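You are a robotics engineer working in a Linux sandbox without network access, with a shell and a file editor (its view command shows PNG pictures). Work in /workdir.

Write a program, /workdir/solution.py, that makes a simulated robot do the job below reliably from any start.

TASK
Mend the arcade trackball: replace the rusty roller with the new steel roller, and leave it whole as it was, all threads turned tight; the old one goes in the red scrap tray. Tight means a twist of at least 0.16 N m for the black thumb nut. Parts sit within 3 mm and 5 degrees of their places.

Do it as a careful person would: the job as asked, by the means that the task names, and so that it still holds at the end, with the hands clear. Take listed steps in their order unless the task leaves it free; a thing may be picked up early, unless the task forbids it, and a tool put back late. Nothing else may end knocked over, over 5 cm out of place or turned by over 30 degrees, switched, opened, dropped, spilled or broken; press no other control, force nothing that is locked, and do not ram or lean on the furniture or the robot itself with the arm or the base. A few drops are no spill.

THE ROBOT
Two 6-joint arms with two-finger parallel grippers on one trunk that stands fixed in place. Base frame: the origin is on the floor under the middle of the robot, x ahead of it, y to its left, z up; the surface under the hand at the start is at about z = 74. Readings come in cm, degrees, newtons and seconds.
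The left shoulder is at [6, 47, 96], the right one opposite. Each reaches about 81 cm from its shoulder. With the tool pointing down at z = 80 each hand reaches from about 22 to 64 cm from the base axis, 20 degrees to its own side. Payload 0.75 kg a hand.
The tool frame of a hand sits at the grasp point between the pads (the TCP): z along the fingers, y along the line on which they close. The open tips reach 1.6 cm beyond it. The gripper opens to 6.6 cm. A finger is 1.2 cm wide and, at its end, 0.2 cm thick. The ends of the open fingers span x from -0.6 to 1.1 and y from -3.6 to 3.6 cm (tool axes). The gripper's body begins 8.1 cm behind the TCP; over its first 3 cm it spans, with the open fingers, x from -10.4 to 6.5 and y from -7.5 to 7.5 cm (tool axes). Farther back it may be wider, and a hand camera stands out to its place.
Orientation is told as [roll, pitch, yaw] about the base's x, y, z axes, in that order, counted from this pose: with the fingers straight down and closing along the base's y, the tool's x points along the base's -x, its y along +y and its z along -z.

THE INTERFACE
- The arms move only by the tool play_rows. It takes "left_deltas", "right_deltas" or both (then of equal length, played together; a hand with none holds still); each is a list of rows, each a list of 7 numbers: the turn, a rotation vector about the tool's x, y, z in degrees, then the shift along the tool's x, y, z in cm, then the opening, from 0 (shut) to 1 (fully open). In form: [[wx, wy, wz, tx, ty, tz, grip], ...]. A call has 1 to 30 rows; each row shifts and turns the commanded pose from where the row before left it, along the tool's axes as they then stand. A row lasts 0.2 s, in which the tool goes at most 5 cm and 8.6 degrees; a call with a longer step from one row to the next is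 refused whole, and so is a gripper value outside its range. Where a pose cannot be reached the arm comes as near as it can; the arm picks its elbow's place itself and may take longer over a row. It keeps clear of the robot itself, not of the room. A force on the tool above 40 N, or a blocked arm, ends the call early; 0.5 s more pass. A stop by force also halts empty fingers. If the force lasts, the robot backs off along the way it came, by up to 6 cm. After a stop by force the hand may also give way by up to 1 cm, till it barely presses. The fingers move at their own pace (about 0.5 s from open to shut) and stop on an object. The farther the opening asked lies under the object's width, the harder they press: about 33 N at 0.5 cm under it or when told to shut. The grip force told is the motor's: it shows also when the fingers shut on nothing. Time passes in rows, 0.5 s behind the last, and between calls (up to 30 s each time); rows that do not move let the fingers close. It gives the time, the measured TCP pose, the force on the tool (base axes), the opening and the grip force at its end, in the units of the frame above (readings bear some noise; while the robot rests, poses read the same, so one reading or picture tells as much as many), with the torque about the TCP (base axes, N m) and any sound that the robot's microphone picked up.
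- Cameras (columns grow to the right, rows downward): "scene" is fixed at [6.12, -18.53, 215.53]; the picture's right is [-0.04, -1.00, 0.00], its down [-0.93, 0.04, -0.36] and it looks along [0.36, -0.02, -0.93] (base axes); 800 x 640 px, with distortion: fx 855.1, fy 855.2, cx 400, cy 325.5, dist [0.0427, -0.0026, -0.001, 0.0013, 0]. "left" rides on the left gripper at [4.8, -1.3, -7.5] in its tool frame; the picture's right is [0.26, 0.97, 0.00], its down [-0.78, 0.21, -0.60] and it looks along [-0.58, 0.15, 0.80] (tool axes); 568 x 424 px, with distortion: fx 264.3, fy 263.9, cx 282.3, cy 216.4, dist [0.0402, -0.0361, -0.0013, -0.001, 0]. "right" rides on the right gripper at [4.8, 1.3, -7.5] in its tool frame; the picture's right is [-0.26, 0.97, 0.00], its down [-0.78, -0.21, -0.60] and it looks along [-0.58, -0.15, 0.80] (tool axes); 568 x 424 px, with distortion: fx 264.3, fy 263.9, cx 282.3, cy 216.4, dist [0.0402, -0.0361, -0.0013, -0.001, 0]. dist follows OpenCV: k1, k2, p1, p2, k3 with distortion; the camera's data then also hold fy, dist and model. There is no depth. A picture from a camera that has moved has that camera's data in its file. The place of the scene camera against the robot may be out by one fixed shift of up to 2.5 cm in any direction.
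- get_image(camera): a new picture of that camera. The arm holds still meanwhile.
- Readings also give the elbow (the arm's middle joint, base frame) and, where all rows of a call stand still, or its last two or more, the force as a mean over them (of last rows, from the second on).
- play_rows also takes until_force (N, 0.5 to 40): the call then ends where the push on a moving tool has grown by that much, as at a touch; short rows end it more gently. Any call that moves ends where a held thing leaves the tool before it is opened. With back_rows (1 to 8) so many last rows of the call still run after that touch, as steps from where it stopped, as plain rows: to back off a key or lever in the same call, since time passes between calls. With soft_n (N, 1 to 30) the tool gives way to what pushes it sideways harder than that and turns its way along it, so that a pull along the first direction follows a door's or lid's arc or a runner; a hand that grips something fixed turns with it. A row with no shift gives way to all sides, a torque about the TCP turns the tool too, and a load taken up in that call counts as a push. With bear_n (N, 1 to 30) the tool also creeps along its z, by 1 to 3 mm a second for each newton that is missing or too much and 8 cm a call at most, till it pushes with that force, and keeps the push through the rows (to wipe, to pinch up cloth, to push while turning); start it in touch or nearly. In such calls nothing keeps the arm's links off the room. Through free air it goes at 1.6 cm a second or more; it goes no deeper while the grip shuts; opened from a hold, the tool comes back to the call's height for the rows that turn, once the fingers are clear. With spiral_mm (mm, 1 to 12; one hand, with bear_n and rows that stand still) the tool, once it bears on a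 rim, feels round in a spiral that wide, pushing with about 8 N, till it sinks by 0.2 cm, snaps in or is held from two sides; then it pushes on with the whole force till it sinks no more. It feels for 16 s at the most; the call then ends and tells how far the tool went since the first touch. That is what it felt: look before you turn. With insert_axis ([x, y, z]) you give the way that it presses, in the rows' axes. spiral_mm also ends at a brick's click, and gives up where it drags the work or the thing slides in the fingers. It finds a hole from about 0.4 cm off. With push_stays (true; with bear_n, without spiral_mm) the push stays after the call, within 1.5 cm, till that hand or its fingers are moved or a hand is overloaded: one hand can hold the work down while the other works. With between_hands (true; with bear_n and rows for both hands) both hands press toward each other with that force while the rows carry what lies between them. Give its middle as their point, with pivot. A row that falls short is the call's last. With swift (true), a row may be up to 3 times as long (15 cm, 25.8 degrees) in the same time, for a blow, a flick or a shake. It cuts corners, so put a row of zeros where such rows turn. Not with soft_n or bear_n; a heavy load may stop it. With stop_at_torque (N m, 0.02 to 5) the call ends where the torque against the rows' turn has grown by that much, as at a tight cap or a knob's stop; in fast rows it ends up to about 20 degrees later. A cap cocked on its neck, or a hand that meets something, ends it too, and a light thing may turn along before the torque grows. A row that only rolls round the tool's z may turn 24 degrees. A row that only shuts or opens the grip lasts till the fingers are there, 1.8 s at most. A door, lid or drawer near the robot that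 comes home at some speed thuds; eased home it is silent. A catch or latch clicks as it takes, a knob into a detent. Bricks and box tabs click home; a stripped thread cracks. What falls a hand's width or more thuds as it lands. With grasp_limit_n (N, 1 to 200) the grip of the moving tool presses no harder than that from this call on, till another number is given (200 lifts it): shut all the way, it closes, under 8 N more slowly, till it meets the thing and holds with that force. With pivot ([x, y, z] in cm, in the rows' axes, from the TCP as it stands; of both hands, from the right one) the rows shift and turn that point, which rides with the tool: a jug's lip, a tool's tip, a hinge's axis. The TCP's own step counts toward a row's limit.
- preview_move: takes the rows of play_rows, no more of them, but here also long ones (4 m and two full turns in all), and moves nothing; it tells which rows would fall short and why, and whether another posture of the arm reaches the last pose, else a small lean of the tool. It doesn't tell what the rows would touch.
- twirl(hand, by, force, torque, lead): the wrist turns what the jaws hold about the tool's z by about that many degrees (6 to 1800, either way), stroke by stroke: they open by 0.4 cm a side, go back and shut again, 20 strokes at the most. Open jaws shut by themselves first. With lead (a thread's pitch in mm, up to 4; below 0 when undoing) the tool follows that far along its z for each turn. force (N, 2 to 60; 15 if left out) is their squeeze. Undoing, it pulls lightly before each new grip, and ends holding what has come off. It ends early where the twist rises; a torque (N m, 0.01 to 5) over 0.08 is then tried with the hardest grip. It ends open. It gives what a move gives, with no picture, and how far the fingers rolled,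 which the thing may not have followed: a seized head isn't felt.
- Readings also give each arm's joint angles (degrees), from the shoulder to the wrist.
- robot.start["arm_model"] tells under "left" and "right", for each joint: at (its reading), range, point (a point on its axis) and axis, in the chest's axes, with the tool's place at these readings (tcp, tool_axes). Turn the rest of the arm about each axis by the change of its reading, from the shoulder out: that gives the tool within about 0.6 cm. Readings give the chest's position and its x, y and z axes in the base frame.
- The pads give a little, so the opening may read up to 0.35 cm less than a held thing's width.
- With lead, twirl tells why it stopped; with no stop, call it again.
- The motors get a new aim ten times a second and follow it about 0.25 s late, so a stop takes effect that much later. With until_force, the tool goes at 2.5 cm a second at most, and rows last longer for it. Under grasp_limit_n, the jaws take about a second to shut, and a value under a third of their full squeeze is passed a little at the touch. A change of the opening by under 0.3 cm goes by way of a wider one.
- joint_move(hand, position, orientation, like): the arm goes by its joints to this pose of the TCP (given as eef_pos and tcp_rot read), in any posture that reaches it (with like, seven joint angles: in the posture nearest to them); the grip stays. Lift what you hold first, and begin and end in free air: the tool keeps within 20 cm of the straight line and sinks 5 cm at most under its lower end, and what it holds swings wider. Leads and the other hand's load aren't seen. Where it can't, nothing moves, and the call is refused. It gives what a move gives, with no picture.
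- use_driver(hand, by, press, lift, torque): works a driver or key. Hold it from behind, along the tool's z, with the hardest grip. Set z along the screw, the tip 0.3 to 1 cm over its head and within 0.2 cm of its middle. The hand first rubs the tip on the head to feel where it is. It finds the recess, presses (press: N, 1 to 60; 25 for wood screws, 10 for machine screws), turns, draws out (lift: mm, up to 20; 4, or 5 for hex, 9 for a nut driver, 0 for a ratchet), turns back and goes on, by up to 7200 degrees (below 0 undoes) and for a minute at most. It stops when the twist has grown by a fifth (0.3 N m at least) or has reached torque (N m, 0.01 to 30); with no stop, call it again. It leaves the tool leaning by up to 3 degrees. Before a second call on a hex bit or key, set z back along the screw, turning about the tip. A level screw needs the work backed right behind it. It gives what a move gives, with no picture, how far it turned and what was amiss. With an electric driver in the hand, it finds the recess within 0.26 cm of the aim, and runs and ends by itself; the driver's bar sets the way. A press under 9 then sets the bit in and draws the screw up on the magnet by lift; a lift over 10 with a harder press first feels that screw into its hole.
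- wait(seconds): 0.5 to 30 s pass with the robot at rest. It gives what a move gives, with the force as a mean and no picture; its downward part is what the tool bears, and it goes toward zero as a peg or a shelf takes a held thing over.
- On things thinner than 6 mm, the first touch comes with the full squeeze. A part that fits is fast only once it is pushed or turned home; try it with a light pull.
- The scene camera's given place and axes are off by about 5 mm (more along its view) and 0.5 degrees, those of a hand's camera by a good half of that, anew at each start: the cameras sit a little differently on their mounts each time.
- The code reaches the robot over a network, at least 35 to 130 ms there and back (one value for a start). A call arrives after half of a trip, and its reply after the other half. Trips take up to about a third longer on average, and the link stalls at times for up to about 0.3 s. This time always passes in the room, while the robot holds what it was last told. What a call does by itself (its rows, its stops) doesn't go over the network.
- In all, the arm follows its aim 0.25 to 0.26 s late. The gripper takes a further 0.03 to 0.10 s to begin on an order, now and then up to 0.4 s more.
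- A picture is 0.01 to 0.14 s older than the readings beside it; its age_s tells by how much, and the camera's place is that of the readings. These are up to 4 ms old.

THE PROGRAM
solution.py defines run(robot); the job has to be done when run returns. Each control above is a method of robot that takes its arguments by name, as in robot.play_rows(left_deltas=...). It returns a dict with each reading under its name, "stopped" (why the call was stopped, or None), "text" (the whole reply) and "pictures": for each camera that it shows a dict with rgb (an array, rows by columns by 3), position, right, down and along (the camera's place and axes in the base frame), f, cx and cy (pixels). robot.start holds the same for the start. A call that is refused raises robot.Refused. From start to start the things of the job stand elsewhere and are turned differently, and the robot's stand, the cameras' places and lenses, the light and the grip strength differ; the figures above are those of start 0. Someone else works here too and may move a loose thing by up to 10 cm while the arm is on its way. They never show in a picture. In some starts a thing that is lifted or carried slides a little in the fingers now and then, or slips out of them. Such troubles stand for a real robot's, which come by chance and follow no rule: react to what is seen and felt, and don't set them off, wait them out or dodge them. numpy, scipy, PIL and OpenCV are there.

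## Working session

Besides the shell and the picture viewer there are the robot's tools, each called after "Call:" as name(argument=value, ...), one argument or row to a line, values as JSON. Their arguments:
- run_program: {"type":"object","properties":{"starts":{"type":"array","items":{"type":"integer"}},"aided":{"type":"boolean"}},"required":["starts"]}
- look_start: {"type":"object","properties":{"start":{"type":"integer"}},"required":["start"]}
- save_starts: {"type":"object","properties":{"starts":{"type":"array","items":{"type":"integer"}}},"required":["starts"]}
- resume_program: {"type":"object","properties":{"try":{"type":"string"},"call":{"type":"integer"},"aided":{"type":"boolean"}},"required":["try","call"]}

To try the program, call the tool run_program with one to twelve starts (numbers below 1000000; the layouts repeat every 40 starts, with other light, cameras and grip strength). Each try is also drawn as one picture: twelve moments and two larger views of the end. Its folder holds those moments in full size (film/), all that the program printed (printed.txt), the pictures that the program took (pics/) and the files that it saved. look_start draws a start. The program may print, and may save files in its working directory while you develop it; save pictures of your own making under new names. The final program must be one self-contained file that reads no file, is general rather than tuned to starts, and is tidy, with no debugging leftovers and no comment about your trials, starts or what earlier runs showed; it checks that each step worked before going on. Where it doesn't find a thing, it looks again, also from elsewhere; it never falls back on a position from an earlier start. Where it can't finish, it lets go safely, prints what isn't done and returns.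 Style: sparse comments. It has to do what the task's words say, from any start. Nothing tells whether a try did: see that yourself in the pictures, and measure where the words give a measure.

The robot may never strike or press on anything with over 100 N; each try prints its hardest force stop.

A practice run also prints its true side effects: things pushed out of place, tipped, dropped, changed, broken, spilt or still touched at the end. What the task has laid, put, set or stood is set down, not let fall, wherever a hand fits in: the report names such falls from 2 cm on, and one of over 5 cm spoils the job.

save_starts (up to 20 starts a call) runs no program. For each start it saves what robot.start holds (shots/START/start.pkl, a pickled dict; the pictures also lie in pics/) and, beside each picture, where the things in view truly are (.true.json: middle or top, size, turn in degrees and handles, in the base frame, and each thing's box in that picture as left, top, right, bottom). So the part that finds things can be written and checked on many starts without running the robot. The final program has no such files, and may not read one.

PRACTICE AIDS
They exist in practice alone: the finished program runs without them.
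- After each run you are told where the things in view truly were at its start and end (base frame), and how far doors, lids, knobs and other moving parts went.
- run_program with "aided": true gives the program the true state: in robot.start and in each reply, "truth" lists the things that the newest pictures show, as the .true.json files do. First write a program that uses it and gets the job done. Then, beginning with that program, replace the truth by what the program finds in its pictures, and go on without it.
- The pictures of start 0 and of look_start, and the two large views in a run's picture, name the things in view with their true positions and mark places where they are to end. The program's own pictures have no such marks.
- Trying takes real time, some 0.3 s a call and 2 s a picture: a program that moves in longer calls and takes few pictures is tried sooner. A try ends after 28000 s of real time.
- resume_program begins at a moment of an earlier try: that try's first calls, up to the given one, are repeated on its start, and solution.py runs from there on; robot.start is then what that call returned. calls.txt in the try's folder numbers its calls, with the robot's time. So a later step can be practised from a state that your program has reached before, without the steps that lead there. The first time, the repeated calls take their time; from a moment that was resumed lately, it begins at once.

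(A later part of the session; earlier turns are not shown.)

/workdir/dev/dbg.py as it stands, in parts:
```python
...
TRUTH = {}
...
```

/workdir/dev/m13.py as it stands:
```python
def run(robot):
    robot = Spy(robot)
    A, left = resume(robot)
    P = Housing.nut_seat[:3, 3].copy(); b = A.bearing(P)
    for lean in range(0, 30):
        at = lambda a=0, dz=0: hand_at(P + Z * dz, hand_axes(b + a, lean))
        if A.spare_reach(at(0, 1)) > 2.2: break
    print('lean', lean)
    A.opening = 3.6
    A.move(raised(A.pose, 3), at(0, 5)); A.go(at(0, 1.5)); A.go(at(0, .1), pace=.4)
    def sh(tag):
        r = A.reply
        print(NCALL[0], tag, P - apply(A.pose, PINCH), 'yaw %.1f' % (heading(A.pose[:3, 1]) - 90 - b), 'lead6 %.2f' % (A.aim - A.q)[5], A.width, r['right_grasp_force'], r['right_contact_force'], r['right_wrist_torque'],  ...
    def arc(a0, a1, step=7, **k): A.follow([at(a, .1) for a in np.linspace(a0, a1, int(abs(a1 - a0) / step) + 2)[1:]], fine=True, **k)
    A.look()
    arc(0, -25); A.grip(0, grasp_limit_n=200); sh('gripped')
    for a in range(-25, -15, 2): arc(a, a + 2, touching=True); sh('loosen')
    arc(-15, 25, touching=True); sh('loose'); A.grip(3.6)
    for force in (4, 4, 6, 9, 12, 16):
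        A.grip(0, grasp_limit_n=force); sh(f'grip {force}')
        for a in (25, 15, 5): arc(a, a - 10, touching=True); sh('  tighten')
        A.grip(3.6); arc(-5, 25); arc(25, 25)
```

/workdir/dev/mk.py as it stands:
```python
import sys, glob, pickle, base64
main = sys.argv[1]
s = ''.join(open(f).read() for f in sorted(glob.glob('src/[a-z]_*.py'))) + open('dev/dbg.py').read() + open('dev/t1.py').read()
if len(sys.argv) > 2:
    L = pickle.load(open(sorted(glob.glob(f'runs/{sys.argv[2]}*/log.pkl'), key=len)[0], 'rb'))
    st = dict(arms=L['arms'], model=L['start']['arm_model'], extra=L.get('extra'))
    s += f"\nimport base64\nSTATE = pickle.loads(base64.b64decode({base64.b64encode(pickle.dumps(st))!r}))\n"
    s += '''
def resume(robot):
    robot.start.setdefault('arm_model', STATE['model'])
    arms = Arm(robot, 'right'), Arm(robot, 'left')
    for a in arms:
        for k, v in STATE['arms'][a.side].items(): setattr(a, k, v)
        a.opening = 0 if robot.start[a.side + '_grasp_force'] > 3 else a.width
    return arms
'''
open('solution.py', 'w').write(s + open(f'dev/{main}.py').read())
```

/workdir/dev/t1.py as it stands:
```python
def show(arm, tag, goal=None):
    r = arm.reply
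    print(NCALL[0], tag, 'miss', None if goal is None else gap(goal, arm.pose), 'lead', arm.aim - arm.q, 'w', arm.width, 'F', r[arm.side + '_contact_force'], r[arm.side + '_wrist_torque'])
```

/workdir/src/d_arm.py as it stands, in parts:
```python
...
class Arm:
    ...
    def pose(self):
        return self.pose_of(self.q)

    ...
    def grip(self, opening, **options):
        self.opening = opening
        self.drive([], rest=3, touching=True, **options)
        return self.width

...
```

View /workdir/pics/m.png

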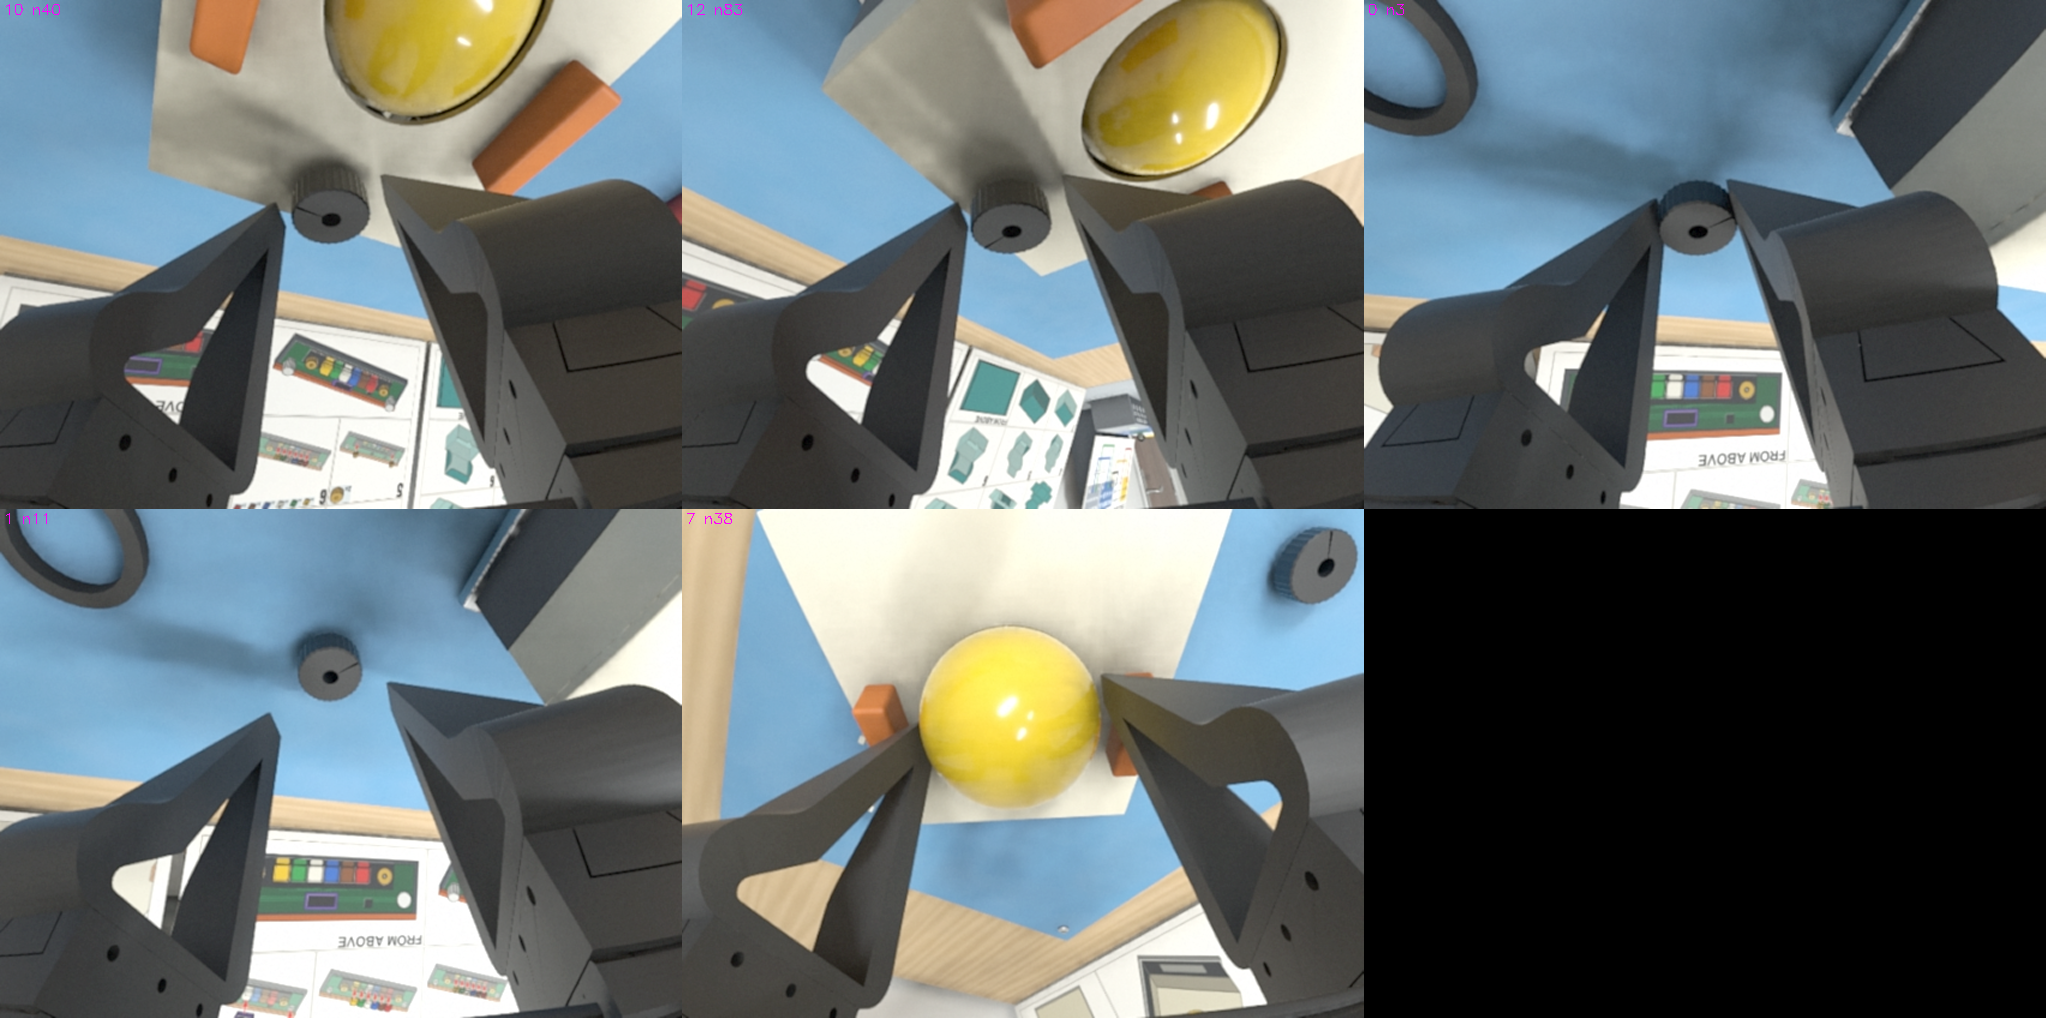

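```bash
cd /workdir && python3 - <<'E'
s=open('dev/m13.py').read()
a=s.index("    arc(0, -25); A.grip")
s=s[:a]+'''    arc(0, -25); A.grip(0, grasp_limit_n=200)
    arc(-25, 25, touching=True)
    for k in range(5):
        out = []
        A.grip(0)
        for a in np.arange(25, -24, -2.5):
            arc(a, a - 2.5, touching=True)
            r = A.reply
            out.append('%d/%d:%.2f,%.1f' % (TRUTH['black thumb nut']['yaw'], TRUTH['cream trackball cover']['yaw'] + 90, -A.pose[:3, 2] @ r['right_wrist_torque'], (A.aim - A.q)[5]))
        print(*out); sh('end')
        A.grip(3.6); arc(-25, 25); arc(25, 25)
'''
open('dev/m14.py','w').write(s)
E
python3 dev/mk.py m14 027_start37
```

```text
(no output)
```

Call:
resume_program(
  try="027_start37",
  call=30,
  aided=true,
)

```text
start 37: the program ran to its end; ended at 196 s after 133 calls; force stops 0; side effects: none; picture: runs/029_start37/film.png
truly, at the start (base frame, cm): new steel roller middle [35.1, -0.7, 74.9], turned 6.0 degrees; large yellow ball middle [46.0, -4.0, 79.6], turned -90.0 degrees; cream trackball cover middle [46.8, -4.0, 80.7], turned -90.0 degrees; black thumb nut middle [51.6, -4.0, 82.0], turned -90.0 degrees; red scrap tray top [47.5, 27.0, 75.2], turned -90.0 degrees; arcade trackball housing middle [46.9, -4.0, 78.3], turned -90.0 degrees; blue work board middle [53.5, -4.0, 75.4], turned -90.0 degrees; red scrap tray middle [47.5, 27.0, 76.0], turned -90.0 degrees
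truly, at the end (base frame, cm): new steel roller middle [35.1, -0.7, 74.9], turned 6.0 degrees; large yellow ball middle [45.8, -4.3, 79.6], turned -94.0 degrees; cream trackball cover middle [46.7, -4.4, 80.7], turned -95.0 degrees; black thumb nut middle [51.4, -4.8, 82.0], turned -156.0 degrees; red scrap tray top [47.5, 27.0, 75.2], turned -90.0 degrees; arcade trackball housing middle [46.7, -4.4, 78.3], turned -95.0 degrees; blue work board middle [53.5, -4.0, 75.4], turned -90.0 degrees; keypad leaflet middle [83.9, 1.0, 87.3], turned -90.0 degrees; red scrap tray middle [47.5, 27.0, 76.0], turned -90.0 degrees; red trackball ball middle [48.6, 49.6, 76.4], turned 15.0 degrees; small white dish middle [48.6, 49.6, 75.0], turned 15.0 degrees
lean 15
-43/0:0.09,0.7 -45/0:0.01,0.4 -48/0:0.05,0.0 -50/0:-0.03,0.3 -53/0:-0.03,0.2 -56/0:0.02,-0.2 -58/0:0.01,0.1 -60/0:0.08,0.4 -63/0:0.03,0.1 -65/0:-0.04,0.2 -68/0:-0.04,-0.2 -70/0:0.05,0.7 -73/0:0.08,0.4 -75/0:0.05,0.6 -78/0:0.02,0.4 -80/0:0.08,0.8 -83/0:0.01,0.2 -85/0:0.05,0.1 -88/0:0.04,-0.0 -90/0:0.13,0.5
34 end [-0.08  0.08 -0.09] yaw -24.6 lead6 0.46 2.39 29.8 [1.0, -1.5, 1.1] [-0.02, 0.06, 0.14] tz -0.13 [-90.0, -90.0]
-92/-1:0.12,0.7 -95/-1:0.07,0.4 -97/-1:0.14,0.7 -99/-1:0.20,0.9 -99/-1:0.09,0.8 -99/-1:0.15,0.9 -100/-1:0.11,0.6 -100/-1:0.08,0.1 -101/-1:0.21,1.1 -102/-1:0.27,1.2 -104/-1:0.30,1.2 -106/-1:0.25,1.3 -108/-1:0.27,1.3 -110/-1:0.30,1.4 -112/-1:0.29,1.5 -114/-1:0.36,1.5 -116/-1:0.39,1.6 -117/-1:0.39,1.9 -119/-1:0.46,2.1 -121/-1:0.50,1.7
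58 end [-0.19  0.11 -0.07] yaw -23.1 lead6 1.74 2.39 30.1 [5.5, 3.8, 4.1] [0.07, 0.09, 0.55] tz -0.50 [-121.0, -91.0]
-122/-1:0.11,0.8 -122/-1:0.02,0.3 -122/-1:0.19,0.7 -122/-1:0.32,1.5 -122/-1:0.47,1.7 -123/-1:0.45,2.2 -124/-1:0.44,1.9 -125/-1:0.42,2.0 -125/-1:0.37,1.6 -125/-1:0.31,1.5 -126/-1:0.29,1.2 -126/-1:0.30,1.2 -126/-1:0.25,1.5 -126/-1:0.24,0.9 -126/-1:0.22,0.8 -126/-1:0.15,0.6 -126/-1:0.13,0.8 -126/-1:0.07,0.4 -126/-1:0.14,0.5 -126/-1:0.25,0.9
82 end [-0.2   0.12 -0.07] yaw -24.2 lead6 0.87 2.39 29.9 [-0.2, -4.1, -0.1] [0.18, 0.13, 0.33] tz -0.25 [-126.0, -91.0]
-127/-1:0.21,1.1 -127/-1:0.19,0.9 -127/-1:0.13,0.8 -127/-1:0.04,0.4 -127/-1:0.14,1.3 -127/-1:0.26,1.4 -127/-1:0.27,1.4 -129/-1:0.23,1.1 -129/-1:0.55,2.2 -130/-1:0.46,1.9 -131/-1:0.22,1.1 -132/-2:0.39,1.7 -135/-2:0.12,0.8 -138/-2:0.11,0.9 -140/-2:0.17,0.9 -142/-2:0.17,1.0 -145/-2:0.24,1.0 -147/-2:0.20,1.0 -150/-2:0.22,1.1 -152/-2:0.24,1.2
106 end [-0.17  0.34  0.03] yaw -24.1 lead6 1.19 2.46 30.6 [-6.1, -6.7, 0.1] [0.01, 0.09, 0.26] tz -0.24 [-152.0, -92.0]
-153/-2:0.17,1.1 -153/-2:0.27,1.2 -153/-2:0.42,1.9 -154/-3:0.25,1.5 -154/-4:0.34,1.6 -154/-4:0.38,1.7 -154/-4:0.37,1.7 -155/-4:0.32,1.6 -155/-4:0.33,1.4 -155/-4:0.23,1.0 -155/-4:0.25,1.1 -155/-4:0.14,0.7 -155/-4:-0.00,0.5 -155/-4:0.09,0.7 -155/-4:0.12,0.6 -155/-4:0.18,1.1 -155/-4:0.20,1.3 -155/-4:0.26,1.3 -156/-5:0.32,1.6 -156/-5:0.35,1.9
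130 end [-0.38  0.6  -0.06] yaw -23.8 lead6 1.88 2.39 30.1 [1.5, -2.1, -0.1] [0.01, 0.06, 0.37] tz -0.35 [-156.0, -95.0]
```

```bash
cd /workdir
cut -c1-200 runs/017*/printed.txt | head -24; grep -E "TRIAL|down|pulled|above" runs/019*/printed.txt | cut -c1-150 | head -32
```

```text
grip [ 0.13 -0.02  1.34]
8 above [ 0.04  0.04 -0.25] q2 58.00 lean 17.5 2.42 [-2.7, -2.6, 0.5] tz 0.02 black nut [51.8, -4.2, 82.9] y180.0 t2 | arcade housing [47.1, -4.1, 78.3] y-91.0 t0
9 down [-0.01  0.07  0.09] q2 57.68 lean 17.9 2.42 [-1.3, -2.0, 10.8] tz -0.00 black nut [51.8, -4.2, 82.5] y180.0 t0 | arcade housing [47.1, -4.1, 78.3] y-91.0 t0
12 turned [-0.01  0.07  0.12] q2 56.94 lean 18.6 2.42 [-1.0, -1.8, 5.4] tz -0.02 black nut [51.8, -4.2, 82.5] y121.0 t0 | arcade housing [47.1, -4.1, 78.3] y-91.0 t0
13   lifted [-0.01  0.09  0.14] q2 56.77 lean 19.0 2.42 [5.6, 5.6, 10.0] tz -0.01 black nut [51.8, -4.2, 82.5] y121.0 t0 | arcade housing [47.1, -4.1, 78.3] y-91.0 t0
15   open [0.08 0.15 0.64] q2 56.43 lean 19.1 3.6 [1.6, 2.4, 11.7] tz -0.07 black nut [51.8, -4.2, 82.5] y122.0 t0 | arcade housing [47.1, -4.1, 78.3] y-91.0 t0
19 turned [0.11 0.09 0.66] q2 57.19 lean 18.6 2.45 [-3.6, -2.5, 5.6] tz -0.08 black nut [51.8, -4.2, 82.5] y61.0 t0 | arcade housing [47.1, -4.1, 78.3] y-91.0 t0
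20   lifted [0.12 0.08 0.65] q2 58.20 lean 17.9 2.45 [-6.2, -5.1, -4.9] tz 0.01 black nut [51.8, -4.2, 82.5] y60.0 t0 | arcade housing [47.1, -4.1, 78.3] y-91.0 t0
22   open [0.14 0.17 0.67] q2 58.45 lean 17.4 3.57 [3.7, 3.4, 0.3] tz -0.01 black nut [51.9, -4.2, 82.5] y60.0 t0 | arcade housing [47.1, -4.1, 78.3] y-91.0 t0
26 turned [-0.1   0.07 -0.18] q2 57.62 lean 18.2 2.48 [-5.3, -5.9, 0.4] tz -0.01 black nut [51.9, -4.2, 82.5] y1.0 t0 | arcade housing [47.1, -4.2, 78.3] y-91.0 t0
27   lifted [-0.07  0.09 -0.14] q2 57.37 lean 18.5 2.48 [7.6, 9.6, -1.3] tz 0.03 black nut [51.9, -4.2, 82.5] y1.0 t0 | arcade housing [47.1, -4.2, 78.3] y-91.0 t0
29   open [-0.1   0.08 -0.1 ] q2 56.76 lean 19.1 3.57 [2.7, 3.1, 0.0] tz 0.01 black nut [51.9, -4.2, 82.5] y1.0 t0 | arcade housing [47.1, -4.2, 78.3] y-91.0 t0
33 turned [ 0.03  0.05 -0.27] q2 56.35 lean 19.0 2.42 [-2.6, -2.7, 0.9] tz -0.01 black nut [51.7, -4.2, 82.7] y-59.0 t1 | arcade housing [47.1, -4.1, 78.5] y-91.0 t1
34   lifted [ 0.    0.07 -0.18] q2 56.35 lean 19.3 2.42 [4.6, 4.2, -2.0] tz 0.06 black nut [51.8, -4.2, 82.6] y-59.0 t1 | arcade housing [47.1, -4.1, 78.4] y-91.0 t1
36   open [-0.02  0.01 -0.22] q2 56.24 lean 19.6 3.6 [5.5, 5.5, -0.4] tz 0.06 black nut [51.9, -4.2, 82.5] y-59.0 t0 | arcade housing [47.1, -4.1, 78.3] y-91.0 t0
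40 turned [ 0.02  0.02 -0.29] q2 55.86 lean 19.6 2.48 [-1.4, -2.3, -7.1] tz -0.01 black nut [51.7, -4.2, 82.7] y-120.0 t1 | arcade housing [47.1, -4.1, 78.5] y-91.0 t1
41   lifted [-0.03  0.02 -0.25] q2 55.86 lean 20.1 2.48 [2.2, 1.2, -7.8] tz -0.01 black nut [51.8, -4.2, 82.7] y-120.0 t1 | arcade housing [47.1, -4.1, 78.5] y-91.0 t1
43   open [-0.16  0.09 -0.07] q2 55.66 lean 20.6 3.6 [2.7, 2.3, 0.6] tz -0.03 black nut [51.9, -4.2, 82.5] y-120.0 t0 | arcade housing [47.2, -4.2, 78.3] y-91.0 t0
47 turned [-0.12  0.21 -0.12] q2 54.98 lean 20.7 2.48 [4.5, 3.9, -0.4] tz 0.04 black nut [51.9, -4.4, 82.5] y-178.0 t0 | arcade housing [47.2, -4.2, 78.4] y-92.0 t0
48   lifted [-0.05  0.36 -0.19] q2 55.01 lean 20.5 2.48 [-0.3, -0.6, -3.2] tz 0.00 black nut [51.8, -4.5, 82.6] y-178.0 t1 | arcade housing [47.1, -4.3, 78.4] y-92.0 t1
50   open [-0.15  0.38 -0.05] q2 54.77 lean 21.0 3.57 [3.0, 3.2, 0.9] tz 0.01 black nut [51.9, -4.5, 82.4] y-178.0 t0 | arcade housing [47.2, -4.3, 78.3] y-92.0 t0
54 turned [-0.36  0.15 -0.56] q2 53.72 lean 22.5 2.42 [-0.9, -3.2, -0.1] tz -0.03 black nut [51.9, -4.3, 82.6] y120.0 t1 | arcade housing [47.2, -4.2, 78.4] y-91.0 t1
55   lifted [-0.36  0.16 -0.52] q2 53.67 lean 22.8 2.42 [6.3, 6.9, -0.8] tz 0.06 black nut [51.9, -4.3, 82.6] y120.0 t1 | arcade housing [47.2, -4.2, 78.4] y-91.0 t1
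57   open [-0.46  0.16 -0.4 ] q2 53.55 lean 23.5 3.6 [1.9, 2.5, 0.4] tz 0.01 black nut [52.0, -4.3, 82.4] y120.0 t0 | arcade housing [47.2, -4.2, 78.3] y-91.0 t0
TRIAL 0 0 0 grip [ 0.17 -0.01  1.15]
108  above [ 0.16  0.09 -0.3 ] q2 38.02 2.41 [-6.5, -2.4, -0.4] tz 0.01 black nut [51.4, -24.3, 82.8] y173.0 t1 | arcade housing [46.9, -24.1, 78.3] y
109  down [-0.07  0.06  0.02] q2 37.88 2.41 [-0.4, -0.3, 11.7] tz -0.03 black nut [51.7, -24.2, 82.5] y173.0 t0 | arcade housing [46.9, -24.1, 78.3] y
111  pulled [-0.02  0.03 -0.03] q2 38.52 2.41 [-4.4, -2.1, -7.5] tz -0.00 black nut [51.7, -24.2, 82.5] y112.0 t0 | arcade housing [46.9, -24.1, 78.4]
TRIAL 0 -60 0 grip [0.12 0.03 1.23]
126  above [-0.05  0.03 -0.23] q2 37.49 2.41 [-1.6, -1.2, 1.2] tz -0.04 black nut [51.6, -24.3, 82.8] y112.0 t1 | arcade housing [46.9, -24.1, 78.3] y
127  down [-0.12  0.03  0.07] q2 37.43 2.41 [4.2, 1.1, 11.8] tz -0.01 black nut [51.7, -24.3, 82.5] y112.0 t0 | arcade housing [46.9, -24.1, 78.3] y-9
129  pulled [ 0.07  0.19 -0.07] q2 37.67 2.41 [-3.3, -2.2, -6.1] tz -0.01 black nut [51.5, -24.4, 82.7] y52.0 t1 | arcade housing [46.8, -24.2, 78.4] 
TRIAL 0.1 60 0 grip [ 0.13 -0.05  1.2 ]
140  above [ 0.01 -0.02 -0.34] q2 37.18 2.41 [1.5, 0.6, 1.7] tz 0.00 black nut [51.6, -24.3, 82.9] y-129.0 t0 | arcade housing [46.9, -24.2, 78.3] y-9
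141  down [-0.12  0.03  0.06] q2 37.05 2.41 [-2.1, 0.0, 15.7] tz -0.03 black nut [51.6, -24.3, 82.5] y-128.0 t0 | arcade housing [46.9, -24.2, 78.3] y
143  pulled [-0.06  0.09  0.07] q2 37.39 2.41 [-2.1, -2.3, -5.2] tz -0.01 black nut [51.6, -24.3, 82.5] y172.0 t0 | arcade housing [46.9, -24.2, 78.4]
TRIAL 0.2 60 0 grip [ 0.22 -0.03  1.16]
155  above [ 0.04 -0.   -0.31] q2 37.56 2.41 [-4.3, -2.8, 0.9] tz -0.05 black nut [51.6, -24.1, 82.9] y-129.0 t1 | arcade housing [46.9, -24.2, 78.3] 
156  down [-0.24 -0.19  0.  ] q2 37.63 2.41 [2.2, 1.6, 13.0] tz -0.04 black nut [51.8, -23.9, 82.6] y-129.0 t1 | arcade housing [46.9, -24.2, 78.3] y-
158  pulled [-0.04  0.01 -0.29] q2 37.66 2.41 [-5.9, -3.1, -0.6] tz -0.01 black nut [51.7, -24.1, 82.9] y171.0 t0 | arcade housing [46.9, -24.2, 78.3]
TRIAL 0.3 60 0 grip [ 0.15 -0.05  1.21]
175  above [-0.06 -0.05 -0.35] q2 37.55 2.41 [-1.7, -1.5, 0.6] tz -0.01 black nut [51.7, -24.0, 82.9] y-130.0 t3 | arcade housing [46.9, -24.2, 78.3] 
176  down [-0.04 -0.13  0.02] q2 37.26 2.41 [1.8, 1.5, 13.6] tz 0.04 black nut [51.6, -23.9, 82.6] y-130.0 t2 | arcade housing [46.9, -24.2, 78.3] y-9
178  pulled [-0.02  0.19 -0.33] q2 37.71 2.41 [-6.6, -2.8, -0.9] tz -0.01 black nut [51.6, -24.2, 82.9] y171.0 t1 | arcade housing [47.0, -24.2, 78.3]
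TRIAL -0.2 60 0 grip [ 0.17 -0.04  1.21]
201  above [-0.   -0.03 -0.32] q2 37.39 2.41 [-3.5, -1.6, 0.5] tz -0.03 black nut [51.7, -24.4, 82.9] y-128.0 t0 | arcade housing [47.0, -24.1, 78.3] 
202  down [-0.07 -0.15  0.08] q2 37.44 2.41 [1.0, 1.4, 12.5] tz -0.01 black nut [51.7, -24.2, 82.5] y-128.0 t0 | arcade housing [47.0, -24.1, 78.3] y-
204  pulled [ 0.04 -0.14 -0.01] q2 38.24 2.41 [-5.3, -2.8, -6.6] tz -0.03 black nut [51.7, -24.2, 82.6] y172.0 t0 | arcade housing [47.0, -24.1, 78.4]
TRIAL 0 60 5 grip [ 0.11 -0.06  1.24]
220  above [-0.03  0.04 -0.34] q2 35.81 2.41 [5.6, 2.2, -0.1] tz -0.00 black nut [51.7, -24.3, 83.0] y-129.0 t5 | arcade housing [47.0, -24.1, 78.3] y
221  down [-0.06  0.06 -0.01] q2 35.17 2.41 [5.2, 0.9, 2.2] tz -0.00 black nut [51.7, -24.3, 82.6] y-130.0 t6 | arcade housing [47.0, -24.1, 78.3] y-9
223  pulled [ 0.    0.07 -0.7 ] q2 35.03 2.41 [-2.8, -1.3, -1.9] tz 0.03 black nut [51.7, -24.3, 83.3] y171.0 t5 | arcade housing [47.0, -24.1, 78.3] 
TRIAL 0 60 10 grip [ 0.15 -0.04  1.23]
233  above [-0.01 -0.   -0.38] q2 34.87 2.41 [5.0, 1.7, -1.4] tz -0.02 black nut [51.7, -24.2, 83.0] y-130.0 t10 | arcade housing [47.0, -24.1, 78.3] 
234  down [-0.09 -0.08 -0.04] q2 34.46 2.41 [5.9, 1.8, 2.9] tz 0.02 black nut [51.8, -24.1, 82.7] y-130.0 t12 | arcade housing [47.0, -24.1, 78.3] y-9
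236  pulled [-0.1  -0.05 -0.91] q2 34.22 2.41 [-1.9, -0.2, -1.5] tz -0.03 black nut [51.8, -24.1, 83.5] y171.0 t9 | arcade housing [47.0, -24.1, 78.3]
```

```bash
cd /workdir && ls && ls src dev runs | head -120 && cat src/a_geom.py
```

```text
dev
pics
runs
shots
solution.py
src
start0
dev:
a3.py
a4.py
a5.py
a6.py
base0.py
col1.py
cov1.pkl
cov1.py
d1.py
d2.py
dbg.py
e1.py
e2.py
e3.py
fing.pkl
fing1.py
fing2.py
h1.py
id1.py
kin1.py
kin2.py
kin3.py
kin4.py
m1.py
m10.py
m11.py
m12.py
m13.py
m14.py
m2.py
m3.py
m4.py
m5.py
m6.py
m7.py
m8.py
m9.py
mk.py
mont.py
mount.pkl
o.py
t1.py
ts.py
v0.py

runs:
003_start1
004_start1
004_start2
004_start5
005_start1
006_start17
007_start17
008_start17
009_start17
010_start1
011_start1
011_start10
012_start1
013_start1
013_start5
014_start1
015_start1
016_start1
017_start1
018_start10
019_start10
020_start1
021_start1
022_start1
023_start1
024_start0
025_start0
026_start13
026_start2
026_start20
026_start26
027_start0
027_start10
027_start18
027_start22
027_start36
027_start37
027_start8
027_start9
028_start37
029_start37

src:
a_geom.py
b_parts.py
c_vision.py
d_arm.py
e_bench.py
"""Replaces the rusty roller of the arcade trackball.

Lengths are in cm, angles in degrees. Poses are 4x4 matrices in the work frame: its origin lies
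on the work board under the seated ball, x points to the stud and z up.
"""
import itertools

import cv2
import numpy as np
from scipy.spatial.transform import Rotation

inv = np.linalg.inv
norm = np.linalg.norm
X, Y, Z = np.eye(3)
HOME = np.eye(4)
FINGERS_DOWN = np.diag([-1.0, 1.0, -1.0])


class Stuck(Exception):
    """A step could not be done."""


# ---------------------------------------------------------------- geometry

def turn(vector):
    return cv2.Rodrigues(np.radians(np.asarray(vector, float)))[0]


def turn_of(R):
    return Rotation.from_matrix(R).as_rotvec(degrees=True)


def frame(point=(0, 0, 0), R=np.eye(3)):
    T = np.eye(4)
    T[:3, :3], T[:3, 3] = R, point
    return T


def flat(point, yaw=0.0):
    return frame(point, turn(Z * yaw))


def twist(six):
    return frame(six[3:], turn(six[:3]))


def apply(T, points):
    return np.asarray(points, float) @ T[:3, :3].T + T[:3, 3]


def apply_each(poses, points):
    poses = np.asarray(poses)
    return points @ np.swapaxes(poses[..., :3, :3], -1, -2) + poses[..., None, :3, 3]


def gap(goal, now):
    return np.r_[turn_of(goal[:3, :3] @ now[:3, :3].T), goal[:3, 3] - now[:3, 3]]


def raised(T, height):
    return frame(Z * height) @ T


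def unit(vector):
    return vector / max(norm(vector), 1e-9)


def heading(vector):
    return np.degrees(np.arctan2(vector[..., 1], vector[..., 0]))


def wrap(angle):
    return (angle + 180) % 360 - 180


def swing(a, b):
    """The rotation vector that takes direction a to direction b."""
    axis = np.cross(a, b)
    return unit(axis) * np.degrees(np.arctan2(norm(axis), a @ b))


def ramp(value, low, high):
    return np.clip((value - low) / (high - low), 0, 1)


def robust_fit(residuals, x, sigma, scale, steps=3):
    """Reweighted Gauss-Newton with a zero-mean prior on x."""
    for _ in range(steps):
        r = residuals(x)
        J = np.array([(residuals(x + e) - r) / 1e-3 for e in np.eye(len(x)) * 1e-3])
        weight = 1 / (1 + (r / scale) ** 2) ** 2 / max(scale, 1) ** 2
        x = x - np.linalg.solve(J * weight @ J.T + np.diag(sigma ** -2.0), J @ (weight * r) + x / sigma ** 2)
    return x


class Shape:
    """An axis-aligned box, cylinder or sphere; `rounded` names the axes in which it is round."""

    def __init__(self, colour, centre, half, rounded='', solid=True):
        self.colour, self.solid = colour, solid
        self.centre, self.half = np.array(centre, float), np.array(half, float)
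        self.rounded = np.array([axis in rounded for axis in 'xyz'])

    def vertices(self, eye):
        angles = np.linspace(0, 2 * np.pi, 40, endpoint=False)
        circle = np.c_[np.cos(angles), np.sin(angles)]
        if self.rounded.all():
            sight = eye - self.centre
            near = min(self.half[0] / norm(sight), 0.99)
            rim = np.c_[circle * np.sqrt(1 - near ** 2), np.full(len(circle), near)]
            corners = rim @ turn(swing(Z, sight)).T
        elif self.rounded.any():
            corners = np.ones((len(circle), 3))
            corners[:, self.rounded] = circle
            corners = np.r_[corners, -corners]
        else:
            corners = np.array(list(itertools.product((-1, 1), repeat=3)))
        return self.centre + corners * self.half

    def hides(self, eye, points):
        half = np.maximum(self.half - 0.03, 0.01)
        start, way = (eye - self.centre) / half, (points - eye) / half + 1e-9
        ends = np.sort([(-1 - start) / way, (1 - start) / way], axis=0)
        enter, leave = np.maximum(ends[0].max(1), 0), np.minimum(ends[1].min(1), 1)
        if self.rounded.any():
            start, way = start[self.rounded], way[:, self.rounded]
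            a, b = (way ** 2).sum(1), way @ start
            root = np.sqrt(np.maximum(b ** 2 - a * (start @ start - 1), 0))
            enter, leave = np.maximum(enter, (-b - root) / a), np.minimum(leave, (-b + root) / a)
        return enter < leave

    def surface(self, spacing=1.0):
        counts = (2 * self.half / spacing).astype(int) + 2
        grid = np.array(list(itertools.product(*[np.linspace(-1, 1, count) for count in counts])))
        grid = grid[np.abs(grid).max(1) == 1]
        grid[:, self.rounded] /= np.maximum(norm(grid[:, self.rounded], axis=1, keepdims=True), 1)
        return self.centre + grid * self.half

    def distance(self, points):
        """Signed distance of points from the surface."""
        local = points - self.centre
        beyond = (np.abs(local) - self.half)[:, ~self.rounded]
        if self.rounded.any():
            beyond = np.c_[beyond, norm(local[:, self.rounded], axis=1) - self.half[self.rounded][0]]
        return norm(np.maximum(beyond, 0), axis=1) + np.minimum(beyond.max(1), 0)


def box(colour, xs, ys, zs, solid=True):
    limits = np.array([xs, ys, zs], float)
    return Shape(colour, limits.mean(1), np.abs(limits[:, 1] - limits[:, 0]) / 2, solid=solid)


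def walls(xs, ys, top):
    return [*[box(None, (x, x + inward), ys, (0, top)) for x, inward in zip(xs, (0.3, -0.3))],
            *[box(None, xs, (y, y + inward), (0, top)) for y, inward in zip(ys, (0.3, -0.3))]]


def post(colour, x, y, radius, zs, solid=True):
    return Shape(colour, (x, y, np.mean(zs)), (radius, radius, (zs[1] - zs[0]) / 2), 'xy', solid)


def shaft(colour, radius, xs):
    return Shape(colour, (np.mean(xs), 0, 0), ((xs[1] - xs[0]) / 2, radius, radius), 'yz')
```

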